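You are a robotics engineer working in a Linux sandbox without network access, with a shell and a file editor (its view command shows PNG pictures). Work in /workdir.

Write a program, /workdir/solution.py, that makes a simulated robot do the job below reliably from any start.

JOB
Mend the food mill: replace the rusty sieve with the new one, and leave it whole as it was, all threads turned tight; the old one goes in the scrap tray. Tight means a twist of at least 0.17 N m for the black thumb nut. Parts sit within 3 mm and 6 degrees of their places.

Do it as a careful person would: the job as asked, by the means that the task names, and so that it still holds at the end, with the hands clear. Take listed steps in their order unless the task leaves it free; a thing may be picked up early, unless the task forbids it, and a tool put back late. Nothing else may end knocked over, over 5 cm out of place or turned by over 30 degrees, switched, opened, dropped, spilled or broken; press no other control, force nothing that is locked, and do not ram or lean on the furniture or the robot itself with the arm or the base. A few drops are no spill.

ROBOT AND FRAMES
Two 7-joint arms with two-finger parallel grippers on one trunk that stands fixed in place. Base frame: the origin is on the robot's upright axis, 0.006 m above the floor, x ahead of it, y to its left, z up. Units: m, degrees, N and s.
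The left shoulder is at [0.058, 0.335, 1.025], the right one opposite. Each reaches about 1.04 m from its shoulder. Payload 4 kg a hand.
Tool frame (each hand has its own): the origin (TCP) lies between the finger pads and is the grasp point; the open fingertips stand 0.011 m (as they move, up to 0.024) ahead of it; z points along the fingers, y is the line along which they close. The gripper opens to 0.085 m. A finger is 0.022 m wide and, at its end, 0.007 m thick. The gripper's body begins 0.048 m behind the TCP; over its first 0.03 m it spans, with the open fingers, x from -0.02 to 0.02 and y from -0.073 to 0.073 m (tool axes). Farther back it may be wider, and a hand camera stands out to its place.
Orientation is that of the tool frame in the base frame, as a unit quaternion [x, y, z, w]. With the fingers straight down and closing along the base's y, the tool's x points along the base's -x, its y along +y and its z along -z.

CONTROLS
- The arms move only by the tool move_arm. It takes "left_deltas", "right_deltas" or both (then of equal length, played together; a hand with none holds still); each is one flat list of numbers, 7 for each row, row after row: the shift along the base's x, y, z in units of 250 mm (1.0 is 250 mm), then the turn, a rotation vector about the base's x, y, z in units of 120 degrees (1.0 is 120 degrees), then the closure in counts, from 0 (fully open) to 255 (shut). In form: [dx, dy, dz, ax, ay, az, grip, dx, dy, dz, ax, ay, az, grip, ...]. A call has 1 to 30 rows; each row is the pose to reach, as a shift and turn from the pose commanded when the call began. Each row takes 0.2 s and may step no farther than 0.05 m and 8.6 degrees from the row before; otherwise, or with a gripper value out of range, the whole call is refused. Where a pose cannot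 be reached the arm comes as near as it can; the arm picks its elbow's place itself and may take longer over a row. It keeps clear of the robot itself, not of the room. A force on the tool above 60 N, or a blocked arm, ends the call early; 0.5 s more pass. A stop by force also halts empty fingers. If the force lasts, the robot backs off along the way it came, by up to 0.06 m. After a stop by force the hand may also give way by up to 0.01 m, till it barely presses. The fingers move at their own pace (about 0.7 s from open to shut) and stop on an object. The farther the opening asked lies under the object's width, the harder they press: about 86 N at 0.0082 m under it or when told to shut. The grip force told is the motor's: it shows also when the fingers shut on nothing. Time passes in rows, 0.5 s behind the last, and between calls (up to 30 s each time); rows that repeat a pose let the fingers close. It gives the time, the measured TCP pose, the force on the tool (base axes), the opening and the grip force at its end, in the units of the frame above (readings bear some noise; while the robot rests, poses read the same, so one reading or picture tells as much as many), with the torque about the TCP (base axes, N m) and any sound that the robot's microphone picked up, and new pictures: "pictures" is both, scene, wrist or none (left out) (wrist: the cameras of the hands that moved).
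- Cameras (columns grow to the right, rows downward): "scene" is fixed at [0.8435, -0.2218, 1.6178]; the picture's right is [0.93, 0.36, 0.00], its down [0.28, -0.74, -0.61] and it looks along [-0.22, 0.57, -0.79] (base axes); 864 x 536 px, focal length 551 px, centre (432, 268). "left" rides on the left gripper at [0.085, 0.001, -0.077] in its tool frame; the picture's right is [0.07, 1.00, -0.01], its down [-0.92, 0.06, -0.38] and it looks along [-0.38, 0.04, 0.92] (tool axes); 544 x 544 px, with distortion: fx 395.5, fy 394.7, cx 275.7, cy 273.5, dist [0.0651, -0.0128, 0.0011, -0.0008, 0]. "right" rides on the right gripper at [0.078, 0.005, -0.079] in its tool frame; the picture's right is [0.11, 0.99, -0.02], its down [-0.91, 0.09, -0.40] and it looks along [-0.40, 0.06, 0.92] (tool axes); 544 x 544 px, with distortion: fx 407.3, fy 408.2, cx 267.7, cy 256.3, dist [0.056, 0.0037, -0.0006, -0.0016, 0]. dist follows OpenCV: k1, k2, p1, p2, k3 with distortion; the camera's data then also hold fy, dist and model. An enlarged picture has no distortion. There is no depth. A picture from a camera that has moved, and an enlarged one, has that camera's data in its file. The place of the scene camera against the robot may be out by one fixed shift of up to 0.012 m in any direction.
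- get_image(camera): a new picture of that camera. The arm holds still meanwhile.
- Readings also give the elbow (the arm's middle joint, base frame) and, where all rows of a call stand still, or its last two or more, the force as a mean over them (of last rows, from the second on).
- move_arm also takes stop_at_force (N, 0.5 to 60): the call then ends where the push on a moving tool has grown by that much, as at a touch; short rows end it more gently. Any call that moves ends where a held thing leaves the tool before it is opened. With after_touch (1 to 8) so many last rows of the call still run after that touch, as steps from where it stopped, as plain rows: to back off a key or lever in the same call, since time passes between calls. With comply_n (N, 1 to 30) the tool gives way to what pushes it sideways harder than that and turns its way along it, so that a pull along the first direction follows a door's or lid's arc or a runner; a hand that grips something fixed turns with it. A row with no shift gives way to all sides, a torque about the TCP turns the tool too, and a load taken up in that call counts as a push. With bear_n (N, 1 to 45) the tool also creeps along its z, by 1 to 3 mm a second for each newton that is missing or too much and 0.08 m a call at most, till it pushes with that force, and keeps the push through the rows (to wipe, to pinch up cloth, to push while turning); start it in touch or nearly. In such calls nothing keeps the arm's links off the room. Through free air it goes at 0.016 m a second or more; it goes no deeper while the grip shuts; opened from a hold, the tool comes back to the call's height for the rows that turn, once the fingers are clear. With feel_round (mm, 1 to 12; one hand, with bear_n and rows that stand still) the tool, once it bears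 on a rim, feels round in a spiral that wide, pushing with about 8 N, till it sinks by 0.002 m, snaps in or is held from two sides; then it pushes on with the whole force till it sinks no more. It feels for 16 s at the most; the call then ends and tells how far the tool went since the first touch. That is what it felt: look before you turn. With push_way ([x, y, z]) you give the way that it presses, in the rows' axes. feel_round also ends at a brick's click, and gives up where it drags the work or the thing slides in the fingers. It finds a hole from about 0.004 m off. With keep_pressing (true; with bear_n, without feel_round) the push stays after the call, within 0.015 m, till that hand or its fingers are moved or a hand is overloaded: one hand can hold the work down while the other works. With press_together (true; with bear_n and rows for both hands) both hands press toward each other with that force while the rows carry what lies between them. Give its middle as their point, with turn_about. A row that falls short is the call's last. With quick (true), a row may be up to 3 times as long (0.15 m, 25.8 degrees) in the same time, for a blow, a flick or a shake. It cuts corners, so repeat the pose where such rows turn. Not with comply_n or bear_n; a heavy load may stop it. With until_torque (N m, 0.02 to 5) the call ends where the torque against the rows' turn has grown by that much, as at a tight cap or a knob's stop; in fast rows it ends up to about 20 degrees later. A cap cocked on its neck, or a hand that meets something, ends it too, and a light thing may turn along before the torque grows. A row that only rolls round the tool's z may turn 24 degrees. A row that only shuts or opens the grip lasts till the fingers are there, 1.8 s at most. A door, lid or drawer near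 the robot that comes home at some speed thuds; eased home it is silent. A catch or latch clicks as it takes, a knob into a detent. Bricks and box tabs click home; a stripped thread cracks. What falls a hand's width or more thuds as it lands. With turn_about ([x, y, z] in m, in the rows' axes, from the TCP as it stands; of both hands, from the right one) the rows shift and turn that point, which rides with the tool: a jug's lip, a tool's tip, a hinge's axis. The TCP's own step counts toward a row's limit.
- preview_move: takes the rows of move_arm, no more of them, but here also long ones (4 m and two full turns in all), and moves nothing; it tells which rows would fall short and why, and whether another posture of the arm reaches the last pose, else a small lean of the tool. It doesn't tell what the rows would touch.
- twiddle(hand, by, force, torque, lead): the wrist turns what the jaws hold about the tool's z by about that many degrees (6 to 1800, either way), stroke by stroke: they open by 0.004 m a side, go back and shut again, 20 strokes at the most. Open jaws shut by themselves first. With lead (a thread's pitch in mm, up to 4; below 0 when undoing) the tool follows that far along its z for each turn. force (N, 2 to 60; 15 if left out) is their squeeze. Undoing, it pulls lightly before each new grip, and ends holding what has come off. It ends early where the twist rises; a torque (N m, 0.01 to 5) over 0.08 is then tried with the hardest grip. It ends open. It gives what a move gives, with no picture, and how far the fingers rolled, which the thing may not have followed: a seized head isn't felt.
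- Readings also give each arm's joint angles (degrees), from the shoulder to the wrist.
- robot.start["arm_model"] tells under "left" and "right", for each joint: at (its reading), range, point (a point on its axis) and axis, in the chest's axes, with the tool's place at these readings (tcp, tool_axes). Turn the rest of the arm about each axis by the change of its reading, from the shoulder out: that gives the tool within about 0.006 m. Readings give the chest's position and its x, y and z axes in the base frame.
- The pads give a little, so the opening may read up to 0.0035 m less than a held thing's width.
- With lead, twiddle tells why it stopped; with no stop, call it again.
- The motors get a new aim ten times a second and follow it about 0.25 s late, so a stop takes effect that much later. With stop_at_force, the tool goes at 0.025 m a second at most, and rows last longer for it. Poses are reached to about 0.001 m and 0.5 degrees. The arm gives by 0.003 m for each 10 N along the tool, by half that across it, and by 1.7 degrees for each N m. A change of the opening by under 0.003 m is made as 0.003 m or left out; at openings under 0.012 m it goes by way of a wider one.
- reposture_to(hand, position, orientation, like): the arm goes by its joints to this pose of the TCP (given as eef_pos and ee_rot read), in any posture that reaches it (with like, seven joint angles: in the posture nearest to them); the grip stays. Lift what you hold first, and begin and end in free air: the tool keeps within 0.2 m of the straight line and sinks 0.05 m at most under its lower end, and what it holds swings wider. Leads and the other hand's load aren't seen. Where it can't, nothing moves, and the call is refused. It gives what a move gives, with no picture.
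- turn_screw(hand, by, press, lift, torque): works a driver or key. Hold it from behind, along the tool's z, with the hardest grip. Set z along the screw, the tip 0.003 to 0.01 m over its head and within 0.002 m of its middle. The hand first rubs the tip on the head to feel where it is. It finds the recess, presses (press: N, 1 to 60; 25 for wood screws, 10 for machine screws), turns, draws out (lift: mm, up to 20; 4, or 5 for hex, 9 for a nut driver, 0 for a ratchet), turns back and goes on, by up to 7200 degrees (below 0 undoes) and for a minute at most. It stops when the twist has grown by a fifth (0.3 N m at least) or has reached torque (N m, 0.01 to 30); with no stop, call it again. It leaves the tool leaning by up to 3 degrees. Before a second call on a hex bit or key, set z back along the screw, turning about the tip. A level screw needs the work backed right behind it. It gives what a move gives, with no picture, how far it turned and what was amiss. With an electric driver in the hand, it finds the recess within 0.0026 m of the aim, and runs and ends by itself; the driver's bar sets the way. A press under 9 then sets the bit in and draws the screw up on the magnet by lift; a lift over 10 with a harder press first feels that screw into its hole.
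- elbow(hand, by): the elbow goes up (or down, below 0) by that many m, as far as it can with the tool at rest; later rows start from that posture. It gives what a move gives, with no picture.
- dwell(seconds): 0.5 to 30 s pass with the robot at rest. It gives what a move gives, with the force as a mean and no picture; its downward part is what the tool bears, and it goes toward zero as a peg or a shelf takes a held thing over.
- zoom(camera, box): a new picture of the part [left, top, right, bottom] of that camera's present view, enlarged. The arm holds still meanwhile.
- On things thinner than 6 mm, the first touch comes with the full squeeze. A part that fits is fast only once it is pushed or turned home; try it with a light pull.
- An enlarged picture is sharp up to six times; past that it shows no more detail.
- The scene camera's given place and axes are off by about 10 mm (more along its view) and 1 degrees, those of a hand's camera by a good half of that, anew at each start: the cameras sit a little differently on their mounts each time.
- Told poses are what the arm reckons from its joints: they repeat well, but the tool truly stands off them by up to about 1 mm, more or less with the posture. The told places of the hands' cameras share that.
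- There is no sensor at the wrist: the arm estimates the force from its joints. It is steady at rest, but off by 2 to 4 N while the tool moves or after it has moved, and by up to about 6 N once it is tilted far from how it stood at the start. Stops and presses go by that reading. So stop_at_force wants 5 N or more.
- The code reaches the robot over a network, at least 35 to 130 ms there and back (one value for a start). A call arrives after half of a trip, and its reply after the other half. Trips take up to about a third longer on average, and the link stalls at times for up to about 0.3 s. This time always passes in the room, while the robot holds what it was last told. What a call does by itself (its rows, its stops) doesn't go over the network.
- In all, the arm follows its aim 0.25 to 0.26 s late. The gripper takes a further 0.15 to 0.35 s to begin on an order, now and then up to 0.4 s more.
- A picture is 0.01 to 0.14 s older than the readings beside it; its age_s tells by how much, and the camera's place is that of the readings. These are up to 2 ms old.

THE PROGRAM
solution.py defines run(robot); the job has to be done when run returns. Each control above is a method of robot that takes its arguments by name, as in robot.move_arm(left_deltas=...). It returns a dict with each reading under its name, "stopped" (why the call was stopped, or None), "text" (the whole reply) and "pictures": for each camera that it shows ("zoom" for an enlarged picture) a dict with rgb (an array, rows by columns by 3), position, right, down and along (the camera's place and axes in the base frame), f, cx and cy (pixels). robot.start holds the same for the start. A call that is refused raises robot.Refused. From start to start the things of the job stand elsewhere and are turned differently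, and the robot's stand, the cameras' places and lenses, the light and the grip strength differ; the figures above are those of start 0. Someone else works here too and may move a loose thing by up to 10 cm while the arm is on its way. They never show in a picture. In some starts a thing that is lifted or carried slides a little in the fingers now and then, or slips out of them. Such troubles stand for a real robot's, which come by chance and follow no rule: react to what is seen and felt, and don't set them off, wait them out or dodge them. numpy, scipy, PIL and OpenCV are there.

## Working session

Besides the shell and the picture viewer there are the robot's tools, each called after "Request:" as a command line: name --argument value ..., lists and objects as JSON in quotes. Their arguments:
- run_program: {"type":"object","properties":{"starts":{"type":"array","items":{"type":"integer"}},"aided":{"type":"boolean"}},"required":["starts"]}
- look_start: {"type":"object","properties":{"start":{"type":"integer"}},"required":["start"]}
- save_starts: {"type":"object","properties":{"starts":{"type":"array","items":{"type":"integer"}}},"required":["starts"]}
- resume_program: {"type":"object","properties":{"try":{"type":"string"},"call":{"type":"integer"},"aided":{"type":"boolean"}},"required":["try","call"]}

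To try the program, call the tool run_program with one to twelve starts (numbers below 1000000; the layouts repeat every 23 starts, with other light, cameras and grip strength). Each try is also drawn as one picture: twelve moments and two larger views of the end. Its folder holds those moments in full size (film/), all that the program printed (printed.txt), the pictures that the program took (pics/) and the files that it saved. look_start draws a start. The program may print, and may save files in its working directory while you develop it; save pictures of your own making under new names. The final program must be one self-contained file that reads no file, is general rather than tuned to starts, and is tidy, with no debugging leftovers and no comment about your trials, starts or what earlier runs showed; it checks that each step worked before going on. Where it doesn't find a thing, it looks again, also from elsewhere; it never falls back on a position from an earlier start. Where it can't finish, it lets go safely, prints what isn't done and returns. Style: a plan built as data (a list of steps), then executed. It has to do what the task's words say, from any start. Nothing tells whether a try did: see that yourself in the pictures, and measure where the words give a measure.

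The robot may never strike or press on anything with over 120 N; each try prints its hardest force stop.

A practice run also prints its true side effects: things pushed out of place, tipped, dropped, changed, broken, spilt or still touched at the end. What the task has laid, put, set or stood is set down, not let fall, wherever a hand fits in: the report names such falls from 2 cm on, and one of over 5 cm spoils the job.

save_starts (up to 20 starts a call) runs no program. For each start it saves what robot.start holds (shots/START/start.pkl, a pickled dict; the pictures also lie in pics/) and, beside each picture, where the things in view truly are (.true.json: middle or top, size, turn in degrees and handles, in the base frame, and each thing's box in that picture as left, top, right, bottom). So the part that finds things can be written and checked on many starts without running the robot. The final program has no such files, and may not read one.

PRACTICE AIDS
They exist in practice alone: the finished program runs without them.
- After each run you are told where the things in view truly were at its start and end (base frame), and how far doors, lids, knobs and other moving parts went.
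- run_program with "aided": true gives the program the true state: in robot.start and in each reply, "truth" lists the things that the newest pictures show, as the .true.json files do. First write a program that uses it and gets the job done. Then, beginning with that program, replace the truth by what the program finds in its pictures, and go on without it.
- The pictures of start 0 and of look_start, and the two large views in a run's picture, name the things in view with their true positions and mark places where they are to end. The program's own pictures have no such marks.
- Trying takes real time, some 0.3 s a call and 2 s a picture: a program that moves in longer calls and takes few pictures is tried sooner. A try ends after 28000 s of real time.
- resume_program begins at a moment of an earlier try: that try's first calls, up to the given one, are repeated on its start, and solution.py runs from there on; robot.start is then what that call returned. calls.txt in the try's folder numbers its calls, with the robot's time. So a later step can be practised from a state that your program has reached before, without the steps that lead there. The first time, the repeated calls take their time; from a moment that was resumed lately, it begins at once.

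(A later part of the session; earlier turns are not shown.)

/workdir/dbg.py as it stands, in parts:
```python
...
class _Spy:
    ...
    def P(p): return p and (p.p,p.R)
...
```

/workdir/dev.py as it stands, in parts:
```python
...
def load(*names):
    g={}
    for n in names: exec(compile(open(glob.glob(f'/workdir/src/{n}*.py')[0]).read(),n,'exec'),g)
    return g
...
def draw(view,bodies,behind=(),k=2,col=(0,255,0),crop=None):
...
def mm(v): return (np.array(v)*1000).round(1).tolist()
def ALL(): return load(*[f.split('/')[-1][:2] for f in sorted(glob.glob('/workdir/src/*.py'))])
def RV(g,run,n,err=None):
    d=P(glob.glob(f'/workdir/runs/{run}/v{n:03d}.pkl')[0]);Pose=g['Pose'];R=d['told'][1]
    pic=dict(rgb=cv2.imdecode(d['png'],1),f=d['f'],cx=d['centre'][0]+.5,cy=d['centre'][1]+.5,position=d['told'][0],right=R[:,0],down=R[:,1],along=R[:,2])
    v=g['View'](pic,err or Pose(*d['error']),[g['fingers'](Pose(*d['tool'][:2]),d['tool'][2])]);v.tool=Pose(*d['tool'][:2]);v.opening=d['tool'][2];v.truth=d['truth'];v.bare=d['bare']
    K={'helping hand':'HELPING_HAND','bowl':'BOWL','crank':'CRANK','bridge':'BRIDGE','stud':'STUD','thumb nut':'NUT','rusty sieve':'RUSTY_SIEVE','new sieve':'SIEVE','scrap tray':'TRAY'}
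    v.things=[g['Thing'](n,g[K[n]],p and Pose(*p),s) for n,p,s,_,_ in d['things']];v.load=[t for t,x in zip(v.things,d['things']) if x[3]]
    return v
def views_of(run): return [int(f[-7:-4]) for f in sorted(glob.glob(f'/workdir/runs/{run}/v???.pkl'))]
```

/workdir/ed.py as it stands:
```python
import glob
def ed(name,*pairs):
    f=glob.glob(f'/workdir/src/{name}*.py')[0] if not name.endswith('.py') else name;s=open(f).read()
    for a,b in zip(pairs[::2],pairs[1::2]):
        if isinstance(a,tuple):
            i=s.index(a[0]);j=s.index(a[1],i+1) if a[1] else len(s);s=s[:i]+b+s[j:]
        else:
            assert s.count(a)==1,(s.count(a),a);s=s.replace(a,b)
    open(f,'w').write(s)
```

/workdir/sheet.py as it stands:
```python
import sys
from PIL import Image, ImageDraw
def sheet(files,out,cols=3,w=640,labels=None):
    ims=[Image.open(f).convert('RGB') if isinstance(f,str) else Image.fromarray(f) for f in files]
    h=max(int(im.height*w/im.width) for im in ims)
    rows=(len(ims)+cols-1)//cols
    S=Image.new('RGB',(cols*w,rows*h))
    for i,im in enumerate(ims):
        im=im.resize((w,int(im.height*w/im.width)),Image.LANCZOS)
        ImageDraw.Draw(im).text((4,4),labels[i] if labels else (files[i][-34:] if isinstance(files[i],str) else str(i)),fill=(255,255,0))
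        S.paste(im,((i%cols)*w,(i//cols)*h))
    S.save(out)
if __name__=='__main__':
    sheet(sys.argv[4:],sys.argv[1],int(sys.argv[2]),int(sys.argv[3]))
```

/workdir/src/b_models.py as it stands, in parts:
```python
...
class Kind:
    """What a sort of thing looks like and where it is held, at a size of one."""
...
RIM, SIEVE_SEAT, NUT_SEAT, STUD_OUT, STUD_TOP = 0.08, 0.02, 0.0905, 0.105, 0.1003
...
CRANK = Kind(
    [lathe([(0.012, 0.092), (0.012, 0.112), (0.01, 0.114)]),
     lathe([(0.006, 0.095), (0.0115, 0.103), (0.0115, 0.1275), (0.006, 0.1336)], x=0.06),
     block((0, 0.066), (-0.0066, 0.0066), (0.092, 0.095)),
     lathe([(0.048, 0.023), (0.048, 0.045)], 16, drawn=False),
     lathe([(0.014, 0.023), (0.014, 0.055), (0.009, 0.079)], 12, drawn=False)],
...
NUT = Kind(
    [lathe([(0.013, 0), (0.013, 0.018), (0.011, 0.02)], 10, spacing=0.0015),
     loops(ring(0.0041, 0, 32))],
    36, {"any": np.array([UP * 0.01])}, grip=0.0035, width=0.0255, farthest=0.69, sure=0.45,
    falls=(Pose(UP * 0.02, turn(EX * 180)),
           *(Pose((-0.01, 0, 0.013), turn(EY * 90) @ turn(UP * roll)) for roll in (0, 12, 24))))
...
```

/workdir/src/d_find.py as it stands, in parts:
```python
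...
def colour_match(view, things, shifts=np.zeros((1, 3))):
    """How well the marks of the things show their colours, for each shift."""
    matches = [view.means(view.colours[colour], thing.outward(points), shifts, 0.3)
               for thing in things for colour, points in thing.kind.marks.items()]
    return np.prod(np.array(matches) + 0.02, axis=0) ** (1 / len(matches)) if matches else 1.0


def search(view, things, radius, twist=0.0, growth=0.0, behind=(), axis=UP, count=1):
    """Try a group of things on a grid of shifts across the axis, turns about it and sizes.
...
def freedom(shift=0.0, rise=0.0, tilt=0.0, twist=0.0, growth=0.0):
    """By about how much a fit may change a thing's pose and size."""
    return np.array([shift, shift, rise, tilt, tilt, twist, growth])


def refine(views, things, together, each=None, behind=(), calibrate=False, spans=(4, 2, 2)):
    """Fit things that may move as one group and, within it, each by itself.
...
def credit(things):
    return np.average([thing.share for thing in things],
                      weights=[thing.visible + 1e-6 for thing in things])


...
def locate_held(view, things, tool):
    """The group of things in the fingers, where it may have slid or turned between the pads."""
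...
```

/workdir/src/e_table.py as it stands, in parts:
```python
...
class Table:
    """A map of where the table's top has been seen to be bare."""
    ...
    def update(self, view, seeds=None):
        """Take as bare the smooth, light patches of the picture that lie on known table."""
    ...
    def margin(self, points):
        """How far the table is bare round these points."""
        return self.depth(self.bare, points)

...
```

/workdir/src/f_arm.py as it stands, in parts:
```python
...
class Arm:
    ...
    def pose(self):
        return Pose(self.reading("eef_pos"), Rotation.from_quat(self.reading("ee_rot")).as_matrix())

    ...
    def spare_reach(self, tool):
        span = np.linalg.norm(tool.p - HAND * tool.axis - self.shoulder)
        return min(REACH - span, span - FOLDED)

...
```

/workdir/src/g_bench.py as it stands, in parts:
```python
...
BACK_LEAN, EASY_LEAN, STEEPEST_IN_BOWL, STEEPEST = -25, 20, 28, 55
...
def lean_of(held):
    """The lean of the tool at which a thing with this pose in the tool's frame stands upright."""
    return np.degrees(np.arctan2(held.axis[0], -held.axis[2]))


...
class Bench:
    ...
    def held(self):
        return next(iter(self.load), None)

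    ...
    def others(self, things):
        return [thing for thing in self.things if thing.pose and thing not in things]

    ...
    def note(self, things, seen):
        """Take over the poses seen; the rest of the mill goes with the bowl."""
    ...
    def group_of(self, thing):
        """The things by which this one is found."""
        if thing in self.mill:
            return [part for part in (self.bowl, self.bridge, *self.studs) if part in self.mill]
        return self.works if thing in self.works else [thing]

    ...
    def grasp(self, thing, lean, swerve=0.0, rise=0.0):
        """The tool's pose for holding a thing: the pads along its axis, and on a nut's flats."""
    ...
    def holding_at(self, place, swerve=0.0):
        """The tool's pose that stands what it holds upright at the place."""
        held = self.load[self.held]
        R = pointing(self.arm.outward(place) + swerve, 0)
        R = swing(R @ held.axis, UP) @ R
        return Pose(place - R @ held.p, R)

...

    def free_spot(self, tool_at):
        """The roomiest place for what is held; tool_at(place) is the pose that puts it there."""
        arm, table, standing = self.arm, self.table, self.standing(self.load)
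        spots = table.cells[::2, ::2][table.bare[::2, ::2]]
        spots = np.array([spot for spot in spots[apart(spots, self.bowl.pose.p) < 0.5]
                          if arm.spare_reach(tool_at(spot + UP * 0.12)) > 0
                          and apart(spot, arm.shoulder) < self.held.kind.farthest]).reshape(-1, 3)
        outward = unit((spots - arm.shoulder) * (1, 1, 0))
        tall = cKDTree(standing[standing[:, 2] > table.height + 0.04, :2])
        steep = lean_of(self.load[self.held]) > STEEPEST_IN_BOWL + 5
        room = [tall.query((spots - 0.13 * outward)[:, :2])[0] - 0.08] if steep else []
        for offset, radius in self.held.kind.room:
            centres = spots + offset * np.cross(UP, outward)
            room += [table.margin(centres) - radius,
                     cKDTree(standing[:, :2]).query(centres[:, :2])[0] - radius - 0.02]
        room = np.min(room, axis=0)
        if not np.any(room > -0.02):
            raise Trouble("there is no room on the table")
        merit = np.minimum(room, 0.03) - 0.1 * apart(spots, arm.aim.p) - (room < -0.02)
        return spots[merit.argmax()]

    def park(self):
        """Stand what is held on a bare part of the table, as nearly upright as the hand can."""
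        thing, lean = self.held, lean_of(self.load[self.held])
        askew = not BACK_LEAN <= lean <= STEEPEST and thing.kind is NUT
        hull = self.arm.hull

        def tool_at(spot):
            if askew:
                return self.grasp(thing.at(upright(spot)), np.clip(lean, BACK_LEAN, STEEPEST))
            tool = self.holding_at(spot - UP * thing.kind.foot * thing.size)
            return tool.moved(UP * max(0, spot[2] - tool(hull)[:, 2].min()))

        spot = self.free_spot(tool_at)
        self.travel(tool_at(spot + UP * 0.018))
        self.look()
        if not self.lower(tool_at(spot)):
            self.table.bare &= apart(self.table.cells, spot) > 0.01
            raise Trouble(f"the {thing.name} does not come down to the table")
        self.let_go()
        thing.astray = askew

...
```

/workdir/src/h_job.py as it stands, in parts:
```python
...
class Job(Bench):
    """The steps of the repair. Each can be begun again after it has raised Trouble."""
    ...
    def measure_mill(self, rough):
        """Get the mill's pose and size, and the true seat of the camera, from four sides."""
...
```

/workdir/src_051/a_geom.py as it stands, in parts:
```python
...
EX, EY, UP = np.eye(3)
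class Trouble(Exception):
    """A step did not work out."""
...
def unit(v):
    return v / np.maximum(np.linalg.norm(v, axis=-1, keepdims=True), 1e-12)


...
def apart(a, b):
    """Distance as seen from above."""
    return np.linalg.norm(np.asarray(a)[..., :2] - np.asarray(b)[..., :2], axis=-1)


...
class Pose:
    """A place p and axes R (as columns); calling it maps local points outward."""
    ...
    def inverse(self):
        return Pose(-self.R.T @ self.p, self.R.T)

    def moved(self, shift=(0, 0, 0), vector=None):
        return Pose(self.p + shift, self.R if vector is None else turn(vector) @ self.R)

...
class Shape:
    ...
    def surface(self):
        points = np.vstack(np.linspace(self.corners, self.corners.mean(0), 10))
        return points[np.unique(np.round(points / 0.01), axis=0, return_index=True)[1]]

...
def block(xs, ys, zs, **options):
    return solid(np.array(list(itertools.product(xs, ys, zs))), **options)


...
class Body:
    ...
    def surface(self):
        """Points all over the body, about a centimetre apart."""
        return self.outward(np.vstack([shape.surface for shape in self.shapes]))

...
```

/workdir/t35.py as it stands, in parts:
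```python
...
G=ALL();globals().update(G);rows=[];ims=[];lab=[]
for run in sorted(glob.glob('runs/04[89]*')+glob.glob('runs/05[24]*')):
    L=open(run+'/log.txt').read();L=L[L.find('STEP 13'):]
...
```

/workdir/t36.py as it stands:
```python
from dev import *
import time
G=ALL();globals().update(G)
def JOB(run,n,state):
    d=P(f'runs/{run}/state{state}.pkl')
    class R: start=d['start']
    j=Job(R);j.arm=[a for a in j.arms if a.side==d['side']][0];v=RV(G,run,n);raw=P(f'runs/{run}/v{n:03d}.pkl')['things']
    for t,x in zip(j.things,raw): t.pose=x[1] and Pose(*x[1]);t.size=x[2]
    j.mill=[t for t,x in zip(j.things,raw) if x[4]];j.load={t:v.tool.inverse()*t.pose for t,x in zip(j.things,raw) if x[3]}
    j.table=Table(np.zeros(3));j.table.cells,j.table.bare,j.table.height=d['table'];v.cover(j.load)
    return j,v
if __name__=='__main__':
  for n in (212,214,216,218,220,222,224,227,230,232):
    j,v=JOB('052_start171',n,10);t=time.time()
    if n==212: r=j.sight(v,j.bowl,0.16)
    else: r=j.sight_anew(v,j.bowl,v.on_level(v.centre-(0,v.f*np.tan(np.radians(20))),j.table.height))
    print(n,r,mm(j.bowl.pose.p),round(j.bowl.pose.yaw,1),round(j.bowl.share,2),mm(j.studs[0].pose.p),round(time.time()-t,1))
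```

```bash
cd /workdir && grep -E "FAKE|STEP|TROUBLE|NOT|seen (bowl|scrap)" runs/055_start171/log.txt | cut -c1-105; grep -B3 -A25 TROUBLE runs/052_start164/log.txt | grep -v "  view" | cut -c1-130
```

```text
170 386 STEP 8 put the rusty sieve in the scrap tray real 0 mem 109
173 392   seen scrap tray (813.9 401.0 713.2) yaw 60.7 tilt 0.0 size 0.940 share 0.80
176 398   seen bowl (535.7 565.3 713.1) yaw 46.5 tilt 0.0 size 0.976 share 0.83
179 403 FAKE tray
181 409   NOT SIGHTED scrap tray
183 413   NOT SIGHTED scrap tray
183 413   NOT SIGHTED scrap tray
192 432   seen scrap tray (814.8 400.5 713.3) yaw 60.7 tilt 0.0 size 0.939 share 0.99
192 432 TROUBLE the hand had to be emptied to look for the scrap tray
192 432 STEP 8 put the rusty sieve in the scrap tray real 39 mem 265
194 435   seen scrap tray (813.7 401.4 713.2) yaw 60.7 tilt 0.0 size 0.939 share 0.88
202 451   seen scrap tray (813.9 401.1 713.2) yaw 60.8 tilt 0.0 size 0.939 share 0.98
209 462   seen scrap tray (814.0 401.4 713.2) yaw 60.7 tilt 0.0 size 0.935 share 0.81
209 462 STEP 9 lay the new sieve in the bowl real 61 mem 272
215 471 FAKE bowl
217 475   NOT SIGHTED bowl
219 480   NOT SIGHTED bowl
219 480   NOT SIGHTED bowl
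228 498   seen bowl (535.6 565.7 713.1) yaw 46.5 tilt 0.0 size 0.976 share 0.72
228 498 TROUBLE the hand had to be emptied to look for the bowl
228 498 STEP 9 lay the new sieve in the bowl real 97 mem 272
235 511 TROUBLE stopped in row 9 (left hand): the held thing left the tool; the commanded pose is now the
237 514 STEP 9 lay the new sieve in the bowl real 106 mem 272
249 533   seen bowl (535.3 565.2 713.1) yaw 46.5 tilt 0.0 size 0.976 share 0.67
251 538 TROUBLE the new sieve does not go down to its seat
252 539 STEP 9 lay the new sieve in the bowl real 129 mem 272
254 541   seen bowl (535.6 565.2 713.1) yaw 46.5 tilt 0.0 size 0.976 share 0.67
260 549 STEP 10 put back the crank, bridge and paddle real 138 mem 272
266 561 FAKE bowl
268 567   NOT SIGHTED bowl
270 572   NOT SIGHTED bowl
270 572   NOT SIGHTED bowl
279 591   seen bowl (536.0 564.6 713.1) yaw 45.7 tilt 0.0 size 0.976 share 0.75
279 591 TROUBLE the hand had to be emptied to look for the bowl
279 591 STEP 10 put back the crank, bridge and paddle real 184 mem 272
287 608   NOT SIGHTED bowl
289 612   NOT SIGHTED bowl
289 612   NOT SIGHTED bowl
298 631   seen bowl (535.5 565.2 713.1) yaw 46.1 tilt 0.0 size 0.976 share 0.76
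298 631 TROUBLE the hand had to be emptied to look for the bowl
298 631 STEP 10 put back the crank, bridge and paddle real 234 mem 272
305 646 TROUBLE stopped in row 8 (left hand): the held thing left the tool; the commanded pose is now the
306 647 STEP 10 put back the crank, bridge and paddle real 248 mem 272
318 669   seen bowl (534.6 564.9 713.1) yaw 46.2 tilt 0.0 size 0.976 share 0.58
322 677 STEP 11 turn the crank clear of the studs real 280 mem 272
324 678   seen bowl (535.3 565.7 713.1) yaw 46.1 tilt 0.0 size 0.976 share 0.82
333 692   seen bowl (535.6 564.9 713.1) yaw 46.0 tilt 0.0 size 0.976 share 0.82
177 423     move 5 l p(547.4 600.1 884.3) e(0.1 -0.2 0.3) r0.4 F[-2, -1, -2] Tz-0.32 w22.4 g38 j[-38, 32, -13, 101, 15, 28, -13]
178 424     !! move_arm stopped in row 4 (left hand): the held thing left the tool; the commanded pose is now the measured one
178 424     move 23 l p(547.2 605.6 927.3) e(0.0 0.0 0.0) r0.0 F[0, -1, 0] Tz-0.18 w0.0 g29 j[-40, 29, -14, 97, 13, 36, -10]
178 424 TROUBLE stopped in row 4 (left hand): the held thing left the tool; the commanded pose is now the measured one
179 426     grip 1 l p(547.1 605.6 927.3) e(-0.1 0.0 0.0) r0.0 F[0, -1, 0] Tz-0.18 w10.8 g0 j[-40, 29, -14, 97, 13, 36, -10]
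179 426 STEP 7 lift out the crank, bridge and paddle real 907 mem 303
180 427     grip 1 l p(547.1 605.6 927.3) e(-0.1 0.0 0.0) r0.0 F[0, -1, 0] Tz-0.18 w34.0 g0 j[-40, 29, -14, 97, 13, 36, -10]
181 428     grip 1 l p(547.1 605.6 927.3) e(-0.1 0.0 0.0) r0.0 F[0, -1, 0] Tz-0.17 w85.1 g0 j[-40, 29, -14, 97, 13, 36, -10]
182 430     move 5 l p(558.0 643.0 1068.4) e(-0.7 0.4 0.3) r0.3 F[0, -1, -2] Tz-0.18 w85.1 g0 j[-44, 24, -16, 77, 8, 58, -2]
183 430   seen crank (535.0 606.2 732.5) yaw 39.0 tilt 5.8 size 0.935 share 0.77 err(0.3 1.0 -0.4) true yaw 39.0 tilt 7
183 430   seen bridge (532.3 605.0 732.4) yaw 27.3 tilt 8.0 size 0.935 share 0.85 err(-0.5 1.1 0.1) true yaw 27.0 tilt 7
184 437     grip 1 l p(558.7 643.0 1068.2) e(-0.0 0.4 0.1) r0.3 F[0, -1, -2] Tz-0.16 w33.3 g0 j[-43, 24, -16, 77, 8, 58, -3]
185 439     move 5 l p(538.9 609.9 908.3) e(0.2 0.4 0.3) r0.2 F[0, -1, -1] Tz0.01 w33.3 g0 j[-40, 30, -13, 100, 13, 32, -11]
186 439   seen crank (533.5 606.7 733.8) yaw 39.3 tilt 5.7 size 0.935 share 0.83 err(-0.5 -0.2 1.0) true yaw 39.0 tilt 7
186 439   seen bridge (531.0 605.1 733.8) yaw 27.2 tilt 8.0 size 0.935 share 0.85 err(-1.3 0.4 1.4) true yaw 27.0 tilt 7
187 441     move 2 l p(537.4 607.9 873.1) e(-0.5 -0.3 -0.2) r0.1 F[0, -2, 0] Tz-0.11 w33.3 g0 j[-38, 32, -11, 102, 14, 26, -12]
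188 443     feel 9 l p(537.3 608.5 848.8) e(-0.6 0.3 -0.5) r0.1 F[0, 0, 1] Tz-0.02 w33.3 g0 j[-37, 35, -10, 104, 15, 22, -13]
189 445     grip 1 l p(537.3 608.4 848.9) e(-0.6 0.2 -0.4) r0.2 F[0, 0, 1] Tz-0.04 w22.0 g38 j[-37, 35, -10, 104, 15, 22, -13]
189 445   held crank (-4.7 0.4 26.3) [ 0.436  0.008 -0.9  ]
189 445   held bridge (-12.3 0.2 41.8) [ 0.436  0.008 -0.9  ]
190 446     move 5 l p(537.9 608.2 889.5) e(-0.0 -0.0 0.2) r0.1 F[0, -1, -3] Tz-0.16 w22.0 g38 j[-39, 31, -12, 101, 13, 29, -12]
191 451     move 18 l p(556.9 825.4 840.3) e(0.3 -0.0 -0.6) r0.2 F[0, -2, -3] Tz0.06 w22.0 g38 j[-50, 49, -8, 78, 11, 28, -8]
192 451   seen crank (562.7 830.1 725.5) yaw 53.7 tilt 0.3 size 0.935 share 0.80 err(-0.1 -0.9 0.9) true yaw 54.0 tilt 2
192 451   seen bridge (562.8 830.1 725.2) yaw 41.8 tilt 0.3 size 0.935 share 0.89 err(-0.5 -0.5 0.6) true yaw 42.0 tilt 2
192 451   held crank (-4.5 0.0 26.2) [ 0.437  0.004 -0.899]
192 451   held bridge (-12.1 -0.0 42.1) [ 0.437  0.004 -0.899]
```

```bash
cd /workdir && awk '$1>=243 && $1<=257' runs/055_start171/log.txt | grep -v "  view" | cut -c1-125; cat > t37.py <<'EOF'
from t36 import *
import re
ims=[];lab=[]
for n in (287,318):
    j,v=JOB('055_start171',n,10);g=j.group_of(j.bowl)
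    j.note(list(j.load),locate_held(v,list(j.load),v.tool))
    for gr in [g]+search(v,g,0.015,8,behind=j.others(g)):
        r=refine([v],gr,freedom(0.003,0,0,3),None,j.others(g))
        print(mm(r[0].pose.p),r[0].pose.yaw,colour_match(v,gr),credit(r),[(t.visible,round(t.share,2)) for t in r])
    ims.append(draw(v,r,j.others(g),k=2));lab.append('')
sheet(ims,'v/a.jpg',2,750,lab)
out=[]
for run in sorted(glob.glob('runs/04[89]*')+glob.glob('runs/052*')):
    L=open(run+'/log.txt').read();L=L[L.find('STEP 10'):L.find('STEP 11')];m=re.search(r'^(\d+) \d+ +seen bowl',L,re.M)
    if m:
        j,v=JOB(run[5:],int(m[1]),10);g=j.group_of(j.bowl);r=refine([v],g,freedom(0.003,0,0,3),None,j.others(g));out.append('%s:%.2f'%(run[-3:],credit(r)))
print(*out)
EOF
python3 t37.py
```

```text
243 523     move 7 l p(604.3 751.6 805.3) e(-0.1 0.4 0.0) r0.2 F[0, 0, 0] Tz-0.10 w22.3 g0 j[-32, 52, 11, 76, -16, 34, 11]
244 523   seen new sieve (608.5 754.0 713.1) yaw 0.0 tilt 0.0 size 0.976 share 0.82 err(-0.5 0.0 -0.1) true yaw -127.0 tilt 0
245 526     move 3 l p(603.9 750.5 768.7) e(-0.3 -0.2 -0.6) r0.2 F[0, 1, 2] Tz-0.04 w22.3 g0 j[-33, 55, 10, 77, -16, 29, 12]
246 528     feel 9 l p(604.6 750.9 744.9) e(0.4 0.2 -0.4) r0.3 F[1, 0, 1] Tz0.10 w22.3 g0 j[-33, 57, 9, 77, -16, 27, 12]
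247 530     grip 1 l p(604.6 750.9 745.0) e(0.4 0.2 -0.3) r0.3 F[1, 0, 1] Tz0.11 w11.2 g48 j[-33, 57, 9, 77, -16, 27, 12]
247 530   held new sieve (-4.3 -0.0 26.1) [ 0.346 -0.001 -0.938]
248 533     move 15 l p(531.3 563.6 864.3) e(0.2 0.2 -0.2) r0.4 F[0, 1, 0] Tz-0.09 w11.2 g49 j[-20, 30, 9, 108, -12, 22, 10]
249 533   seen new sieve (535.6 566.2 832.6) yaw -11.0 tilt 0.2 size 0.976 share 0.72 err(-0.3 0.2 0.3) true yaw -138.0 tilt 
249 533   held new sieve (-4.1 -0.3 26.1) [ 0.344 -0.002 -0.939]
249 533   seen bowl (535.3 565.2 713.1) yaw 46.5 tilt 0.0 size 0.976 share 0.67
250 536     move 8 l p(531.2 563.4 776.7) e(0.4 0.7 0.3) r0.4 F[0, 0, 0] Tz-0.02 w11.2 g48 j[-24, 40, 4, 112, -14, 8, 13]
251 538     !! move_arm stopped in row 5 (left hand): the force on the tool changed by as much as was asked; the commanded po
251 538     feel 5 l p(531.0 562.8 769.1) e(0.0 0.0 0.0) r0.0 F[0, 0, 1] Tz-0.06 w11.2 g49 j[-24, 41, 3, 112, -14, 7, 13]
251 538 TROUBLE the new sieve does not go down to its seat
252 539     move 4 l p(530.6 562.5 798.7) e(-0.4 -0.3 -0.4) r0.2 F[0, 0, 0] Tz-0.08 w11.2 g49 j[-23, 38, 5, 112, -13, 11, 12]
252 539 STEP 9 lay the new sieve in the bowl real 129 mem 272
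253 541     move 4 l p(530.3 562.8 864.7) e(-0.5 0.1 0.3) r0.3 F[0, 1, 0] Tz-0.04 w11.2 g49 j[-20, 30, 8, 109, -11, 22, 11]
254 541   seen new sieve (534.9 565.2 828.4) yaw -11.5 tilt 0.8 size 0.976 share 0.75 err(-0.0 0.1 0.1) true yaw -139.0 tilt 
254 541   held new sieve (-5.6 0.0 30.4) [ 0.347  0.01  -0.938]
254 541   seen bowl (535.6 565.2 713.1) yaw 46.5 tilt 0.0 size 0.976 share 0.67
255 544     move 8 l p(530.4 563.4 779.8) e(-0.3 0.2 -1.1) r0.1 F[0, 0, 1] Tz0.09 w11.2 g49 j[-26, 40, 2, 112, -14, 8, 14]
256 545     feel 5 l p(530.5 563.0 769.2) e(-0.2 -0.2 0.3) r0.3 F[-1, 0, 3] Tz0.06 w11.2 g48 j[-26, 41, 2, 112, -14, 6, 14]
257 546     grip 1 l p(530.4 563.0 768.1) e(-0.3 -0.2 -0.8) r0.6 F[0, 0, 2] Tz0.04 w22.3 g0 j[-27, 41, 0, 112, -14, 6, 15]
[536.0, 565.4, 713.1] 46.05637456135199 [0.32000001] 0.4180790958376719 [(np.float64(243.0), np.float64(0.45)), (np.float64(23.0), np.float64(0.39)), (np.float64(88.0), np.float64(0.34))]
[536.0, 565.4, 713.1] 46.07541152583789 [0.32000001] 0.4209039545824194 [(np.float64(243.0), np.float64(0.45)), (np.float64(23.0), np.float64(0.39)), (np.float64(88.0), np.float64(0.34))]
[534.6, 564.9, 713.1] 46.23532088056474 [0.32000001] 0.5533707865819247 [(np.float64(251.0), np.float64(0.58)), (np.float64(17.0), np.float64(0.65)), (np.float64(88.0), np.float64(0.45))]
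[534.6, 564.8, 713.1] 46.237851452532574 [0.32000001] 0.5533707865819247 [(np.float64(251.0), np.float64(0.58)), (np.float64(17.0), np.float64(0.65)), (np.float64(88.0), np.float64(0.45))]
138:0.61 139:0.66 141:0.68 142:0.65 143:0.68 144:0.67 153:0.65 154:0.66 155:0.72 156:0.66 160:0.66 145:0.66 146:0.66 147:0.73 148:0.61 149:0.72 150:0.67 151:0.65 152:0.69 157:0.73 158:0.66 159:0.72 163:0.62 162:0.63 164:0.54 165:0.63
```

View /workdir/v/a.jpg

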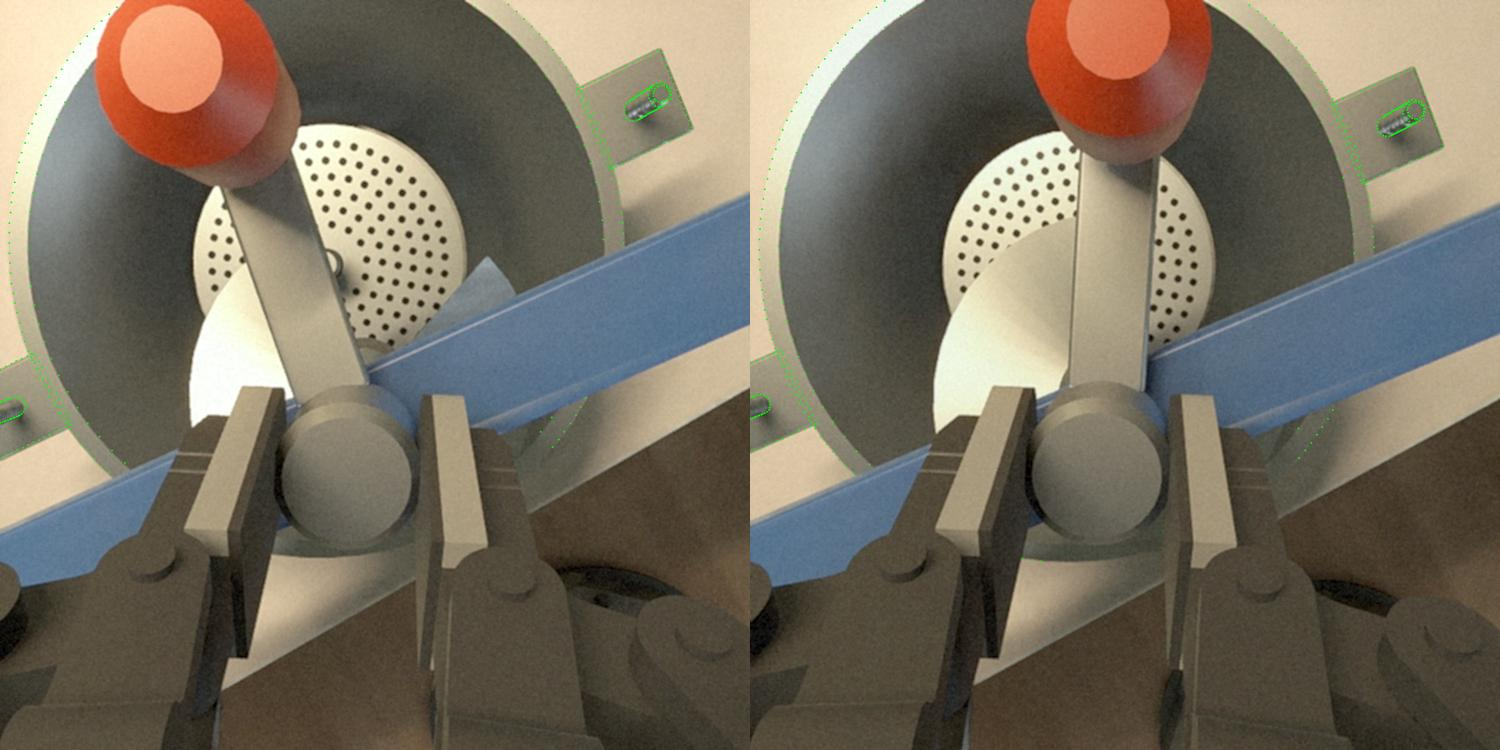

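```bash
cd /workdir && cat > e1.py <<'EOF'
from ed import ed
ed('b_','''     *(block((-0.0126, 0.0126), (side * 0.093, side * 0.1184), (0.077, RIM)) for side in (1, -1)),
''','''     *ear(1), *ear(-1),
''','''BOWL = Kind(
''','''
def ear(side):
    """The tab that carries a stud; no edge shows where it joins the bowl's rim."""
    return [block((-0.0126, 0.0126), (side * 0.093, side * 0.1184), (0.077, RIM)),
            block((-0.013, 0.013), (side * 0.091, side * 0.095), (0.07, RIM + 0.0005), drawn=False)]


BOWL = Kind(
''','''(-0.128, 0, 0.083))})''','''(-0.128, 0, 0.083))}, sure=0.45)''')
EOF
python3 e1.py; python3 t37.py; cat > t38.py <<'EOF'
# replay measure_mill
from t36 import *
import re
for run in sorted(glob.glob('runs/052*')+glob.glob('runs/049*')):
    d=P(f'{run}/state1.pkl')
    class R: start=d['start']
    j=Job(R);a=j.arm=[a for a in j.arms if a.side==d['side']][0];ns=iter(views_of(run[5:]))
    a.reposture=lambda p:None;a.view=lambda:RV(G,run[5:],next(ns),Pose())
    old=Pose(*d['things'][0][1]);j.measure_mill(old.moved((0.01,-0.01,0.008),UP*5))
    print(run[-3:],mm(j.bowl.pose.p-old.p),round(j.bowl.size-d['things'][0][2],4),mm(a.camera_error.p-d['err'][0]),[round(float(t.share),2) for t in (j.bowl,j.bridge,j.crank)],flush=True)
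EOF
timeout 500 python3 t38.py
```

```text
[536.0, 565.4, 713.1] 46.0389369196838 [0.32000001] 0.5401459845021941 [(np.float64(163.0), np.float64(0.66)), (np.float64(23.0), np.float64(0.35)), (np.float64(88.0), np.float64(0.36))]
[536.0, 565.4, 713.1] 46.05899886010561 [0.32000001] 0.5401459844831114 [(np.float64(163.0), np.float64(0.67)), (np.float64(23.0), np.float64(0.35)), (np.float64(88.0), np.float64(0.35))]
[534.6, 564.9, 713.1] 46.23166151348163 [0.32000001] 0.7065217384932765 [(np.float64(171.0), np.float64(0.84)), (np.float64(17.0), np.float64(0.65)), (np.float64(88.0), np.float64(0.45))]
[534.6, 564.9, 713.1] 46.23069149075943 [0.32000001] 0.7065217384932765 [(np.float64(171.0), np.float64(0.84)), (np.float64(17.0), np.float64(0.65)), (np.float64(88.0), np.float64(0.45))]
138:0.72 139:0.78 141:0.79 142:0.77 143:0.85 144:0.77 153:0.77 154:0.78 155:0.85 156:0.79 160:0.79 145:0.78 146:0.78 147:0.85 148:0.72 149:0.85 150:0.79 151:0.78 152:0.82 157:0.86 158:0.78 159:0.84 163:0.76 162:0.74 164:0.69 165:0.74
145 [-0.0, 0.0, 0.0] -0.0 [0.0, 0.0, -0.0] [0.94, 0.78, 0.8]
146 [-0.0, 0.0, 0.0] 0.0 [-0.0, -0.0, -0.0] [0.94, 0.88, 0.8]
147 [0.0, -0.0, 0.0] -0.0 [0.0, -0.0, 0.0] [0.94, 0.83, 0.8]
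148 [-0.0, -0.0, -0.0] -0.0 [-0.0, -0.0, 0.0] [0.92, 0.9, 0.84]
149 [-0.0, 0.0, 0.0] -0.0 [0.0, 0.0, -0.0] [0.91, 0.87, 0.78]
150 [0.0, -0.0, 0.0] -0.0 [-0.0, -0.0, 0.0] [0.91, 0.83, 0.81]
151 [-0.0, 0.0, 0.0] -0.0 [0.0, -0.0, 0.0] [0.86, 0.86, 0.79]
152 [0.0, -0.0, 0.0] -0.0 [0.0, -0.0, 0.0] [0.87, 0.81, 0.8]
157 [0.0, 0.0, 0.0] -0.0 [0.0, 0.0, -0.0] [0.94, 0.86, 0.81]
158 [0.0, -0.0, 0.0] -0.0 [0.0, 0.0, -0.0] [0.91, 0.85, 0.76]
159 [0.0, -0.0, -0.0] 0.0 [-0.0, 0.0, -0.0] [0.92, 0.82, 0.84]
163 [-0.0, -0.0, 0.0] -0.0002 [-0.0, -0.1, 0.1] [0.93, 0.86, 0.83]
162 [-0.0, 0.0, -0.0] 0.0 [-0.0, -0.0, 0.0] [0.89, 0.88, 0.8]
164 [0.0, 0.0, 0.0] -0.0 [0.0, 0.0, 0.0] [0.89, 0.89, 0.77]
165 [-0.0, 0.0, 0.0] -0.0 [-0.0, 0.0, -0.0] [0.9, 0.89, 0.77]
167 [0.0, 0.0, 0.0] -0.0 [0.0, 0.0, -0.0] [0.94, 0.8, 0.84]
171 [-0.0, 0.0, -0.0] 0.0 [0.0, 0.0, -0.0] [0.86, 0.87, 0.8]
```

```bash
cd /workdir && cat > t39.py <<'EOF'
from dev import *
G=ALL();globals().update(G);ims=[];lab=[]
for run in sorted(sum((glob.glob(f'runs/{p}*') for p in sys.argv[1:]),[])):
    try: d=P(f'{run}/state7.pkl')
    except FileNotFoundError: continue
    class R: start=d['start']
    j=Job(R);arm=j.arm=[a for a in j.arms if a.side==d['side']][0]
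    for t,x in zip(j.things,d['things']): t.pose=x[1] and Pose(*x[1]);t.size=x[2]
    table=j.table=Table(np.zeros(3));j.table.cells,j.table.bare,j.table.height=d['table']
    tool=j.grasp(j.crank,20);j.load={t:tool.inverse()*t.pose for t in j.works}
    spots = table.cells[::2, ::2][table.bare[::2, ::2]];spots=spots[(apart(spots,j.bowl.pose.p)<0.5)&(apart(spots,arm.shoulder)<0.76)]
    spots=np.array([s for s in spots if arm.spare_reach(j.holding_at(s+UP*0.1))>0]);res=[]
    for ex in([],j.nuts):
        standing=j.standing(j.works+ex);outward = unit((spots - arm.shoulder) * (1, 1, 0));room=[]
        for offset, radius in CRANK.room:
            centres = spots + offset * np.cross(UP, outward)
            room += [table.margin(centres) - radius,cKDTree(standing[:, :2]).query(centres[:, :2])[0] - radius - 0.02]
        res.append(np.min(room,axis=0))
    im=np.dstack([j.table.bare*150]*3).astype(np.uint8).copy();px=lambda p:tuple(int(x) for x in ((p-j.table.cells[0,0])[1::-1]/0.005))
    for s in spots[res[1]>-0.02]: cv2.circle(im,px(s),1,(200,200,0),-1)
    for s in spots[res[0]>-0.02]: cv2.circle(im,px(s),1,(0,255,255),-1)
    for t,c in((j.tray,(0,255,0)),(j.new,(0,0,255)),(j.bowl,(255,0,0)),*((n,(255,0,255)) for n in j.nuts)): cv2.circle(im,px(t.pose.p),3,c,-1)
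    cv2.circle(im,px(arm.shoulder),152,(255,128,0))
    ims.append(im[40:-40,40:-40]);lab.append(run[-3:]+' %.0f %.0f'%(res[0].max()*1000,res[1].max()*1000))
sheet(ims,'v/a.jpg',7,225,lab)
EOF
python3 t39.py 048 049 052
```

```text
(no output)
```

View /workdir/v/a.jpg

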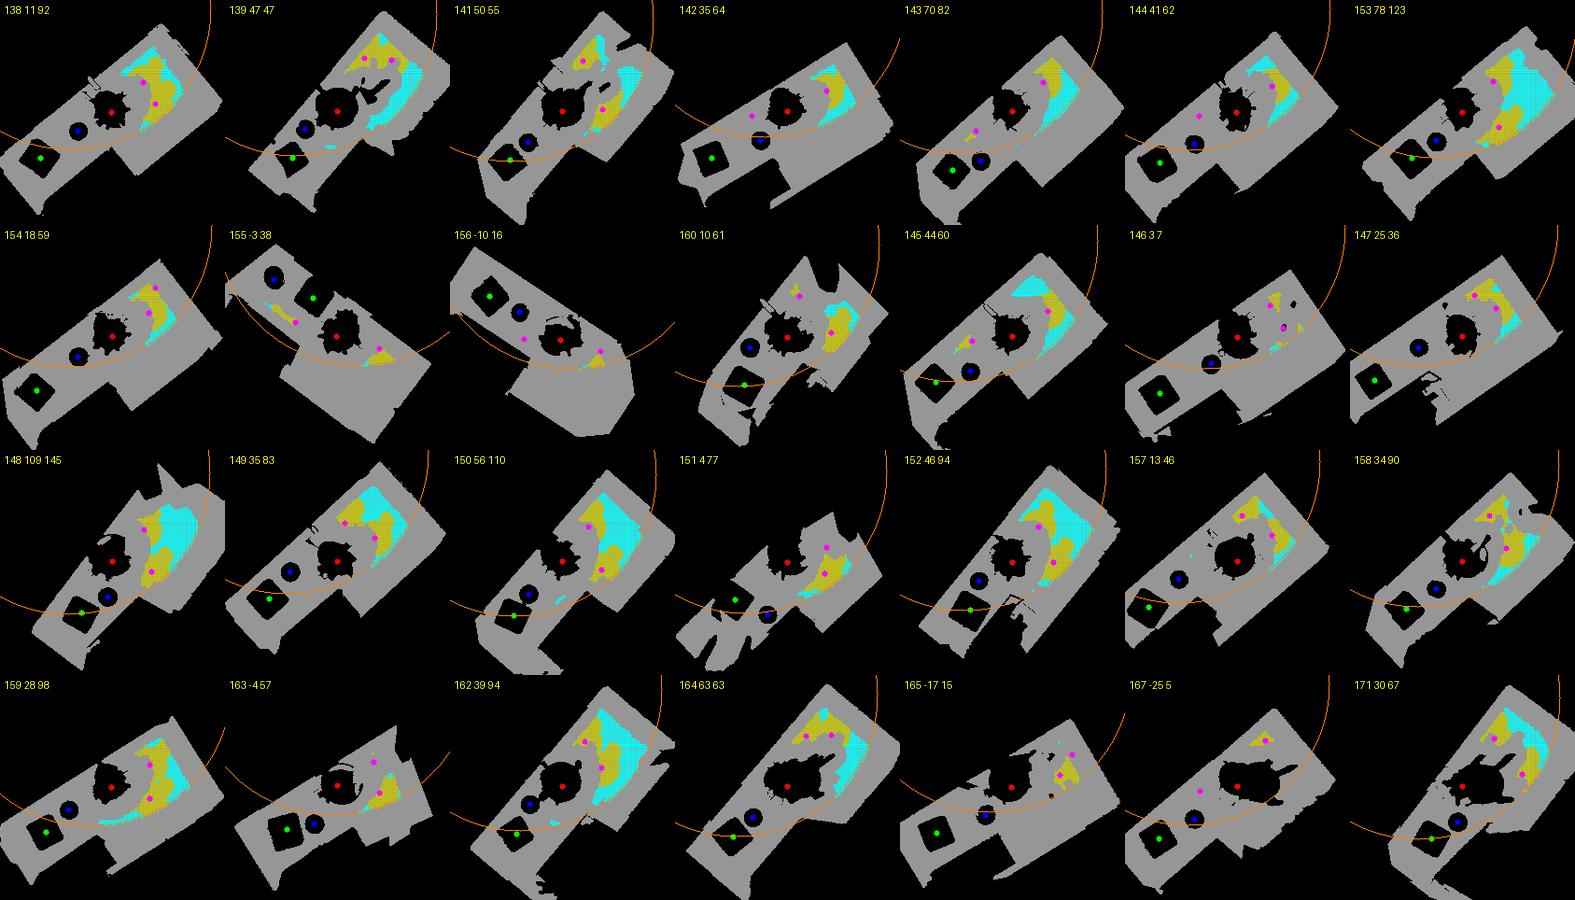

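```bash
cd /workdir && cat > e1.py <<'EOF'
from ed import ed
ed('g_',('    def free_spot(self, tool_at):','    def park(self):'),
'''    def room_for(self, kind, spots):
        """How much room a thing of this kind would have to spare at each of these places."""
        standing = cKDTree(self.standing(self.load)[:, :2])
        across = np.cross(UP, unit((spots - self.arm.shoulder) * (1, 1, 0)))
        room = []
        for offset, radius in kind.room:
            centres = spots + offset * across
            room += [self.table.margin(centres) - radius,
                     standing.query(centres[:, :2])[0] - radius - 0.02]
        return np.min(room, axis=0)

    def free_spot(self, tool_at):
        """A roomy place for what is held; tool_at(place) is the pose that puts it there.

        The best place for the works is left free for them.
        """
        arm, table, kind = self.arm, self.table, self.held.kind
        spots = table.cells[::2, ::2][table.bare[::2, ::2]]
        spots = np.array([spot for spot in spots[apart(spots, self.bowl.pose.p) < 0.6]
                          if arm.spare_reach(tool_at(spot + UP * 0.12)) > 0]).reshape(-1, 3)
        room, far = self.room_for(kind, spots), apart(spots, arm.shoulder)
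        if lean_of(self.load[self.held]) > STEEPEST_IN_BOWL + 5:
            standing = self.standing(self.load)
            tall = cKDTree(standing[standing[:, 2] > table.height + 0.04, :2])
            wrists = spots[:, :2] - 0.13 * unit((spots - arm.shoulder)[:, :2])
            room = np.minimum(room, tall.query(wrists)[0] - 0.08)
        if not np.any(room > -0.02):
            raise Trouble("there is no room on the table")
        merit = (np.minimum(room, 0.03) - (room < -0.02)
                 - 0.1 * apart(spots, arm.aim.p) - 0.1 * (far > kind.farthest))
        if kind is NUT:
            kept = spots[(self.room_for(CRANK, spots) - 0.1 * (far > CRANK.farthest)).argmax()]
            merit -= 0.2 * (apart(spots, kept) < 0.17)
        return spots[merit.argmax()]

''')
EOF
python3 e1.py; cat > t39.py <<'EOF'
from dev import *
G=ALL();globals().update(G);ims=[];lab=[]
for run in sorted(sum((glob.glob(f'runs/{p}*') for p in sys.argv[1:]),[])):
    try: d=P(f'{run}/state4.pkl')
    except FileNotFoundError: continue
    class R: start=d['start']
    j=Job(R);arm=j.arm=[a for a in j.arms if a.side==d['side']][0]
    for t,x in zip(j.things,d['things']): t.pose=x[1] and Pose(*x[1]);t.size=x[2]
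    table=j.table=Table(np.zeros(3));j.table.cells,j.table.bare,j.table.height=d['table'];res=[]
    im=np.dstack([j.table.bare*150]*3).astype(np.uint8).copy();px=lambda p:tuple(int(x) for x in ((p-j.table.cells[0,0])[1::-1]/0.005))
    for th,lean in(([j.nuts[0]],0),([j.nuts[1]],0),(j.works,20)):
        if th is j.works: j.helping_hand.pose=None
        tool=arm.aim=j.grasp(th[0],lean);j.load={t:tool.inverse()*t.pose for t in th};f=lambda s:j.holding_at(s-UP*th[0].kind.foot)
        try: s=j.free_spot(f)
        except Trouble: res.append(-99);continue
        res.append(int(1000*j.room_for(th[0].kind,s[None])[0]))
        for t in th: t.pose=f(s)*j.load[t]
    for t,c in((j.tray,(0,255,0)),(j.new,(0,0,255)),(j.bowl,(255,0,0)),*((n,(255,0,255)) for n in j.nuts),*((n,(0,255,255)) for n in j.works)):
        for p in t.surface(): cv2.circle(im,px(p),1,c,-1)
    cv2.circle(im,px(arm.shoulder),152,(255,128,0))
    ims.append(im[40:-40,40:-40]);lab.append(run[-3:]+' %s'%res)
sheet(ims,'v/a.jpg',7,225,lab)
EOF
python3 t39.py 048 049 052
```

```text
(no output)
```

View /workdir/v/a.jpg

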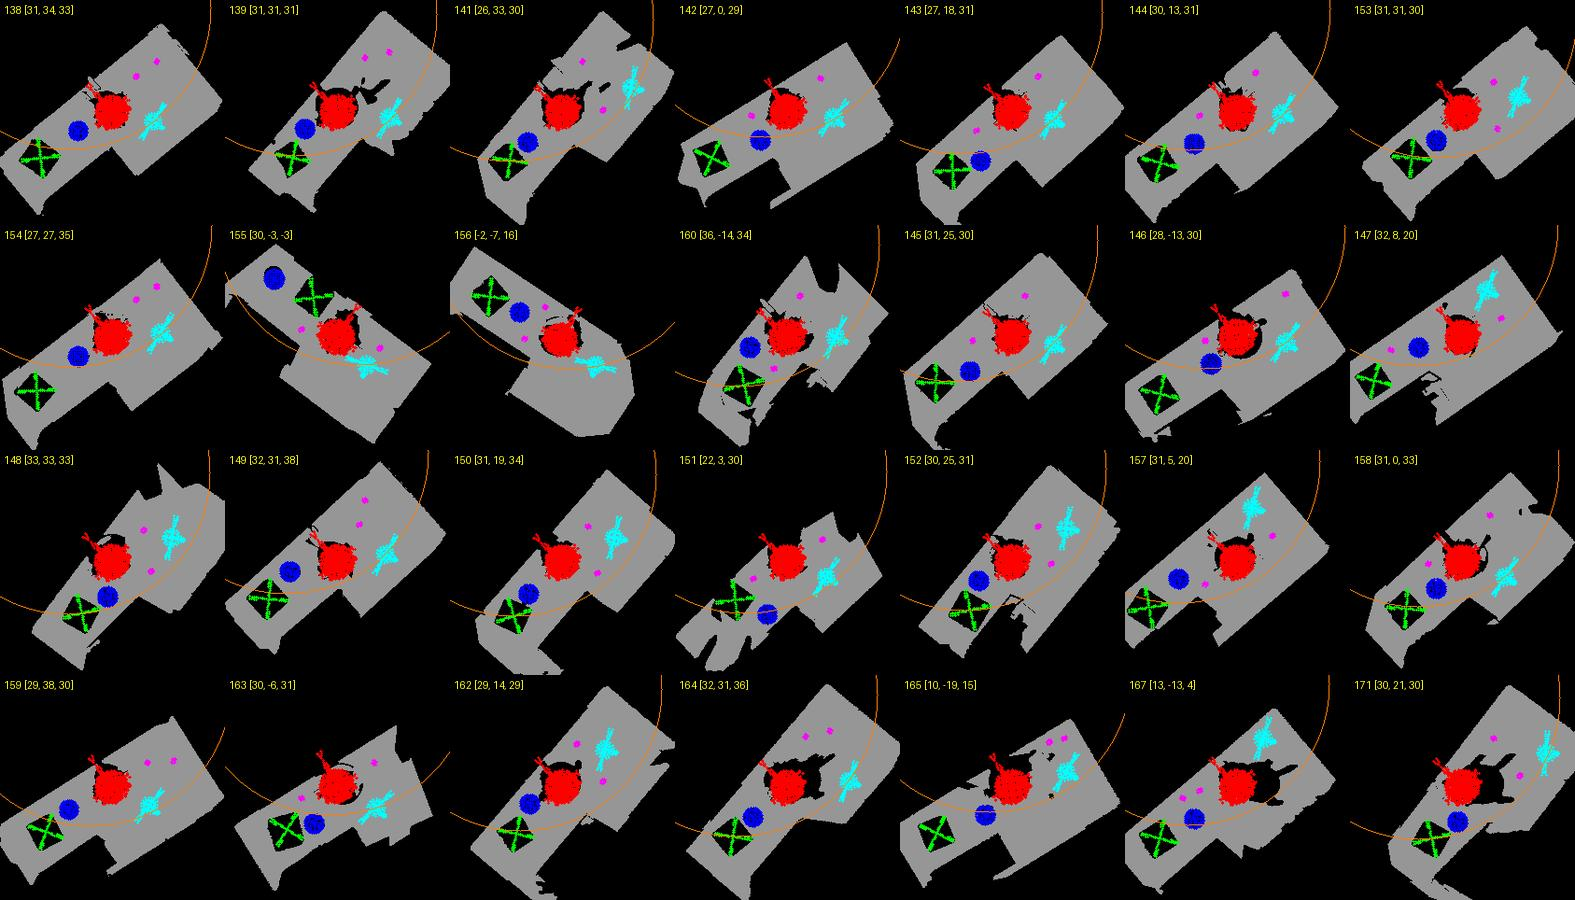

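```bash
cd /workdir && cat > e1.py <<'EOF'
from ed import ed
ed('g_',('            kept = spots[','        return spots[merit.argmax()]'),
'''            for_works = np.minimum(self.room_for(CRANK, spots), 0.02) - 0.1 * (far > CRANK.farthest)
            kept = spots[for_works > for_works.max() - 0.005]
            merit -= 0.2 * np.array([apart(kept, spot).max() < 0.17 for spot in spots])
            side = unit((arm.aim.p - mill) * (1, 1, 0))
            merit -= 0.035 * ((spots - mill) @ side < 0.05)
''','''        The best place for the works is left free for them.
''','''        A nut leaves a good place free for the works, and is not carried across the open bowl.
''','''        arm, table, kind = self.arm, self.table, self.held.kind
''','''        arm, table, kind, mill = self.arm, self.table, self.held.kind, self.bowl.pose.p
''','spots[apart(spots, self.bowl.pose.p) < 0.6]','spots[apart(spots, mill) < 0.6]')
EOF
python3 e1.py; python3 t39.py 048 049 052
```

```text
(no output)
```

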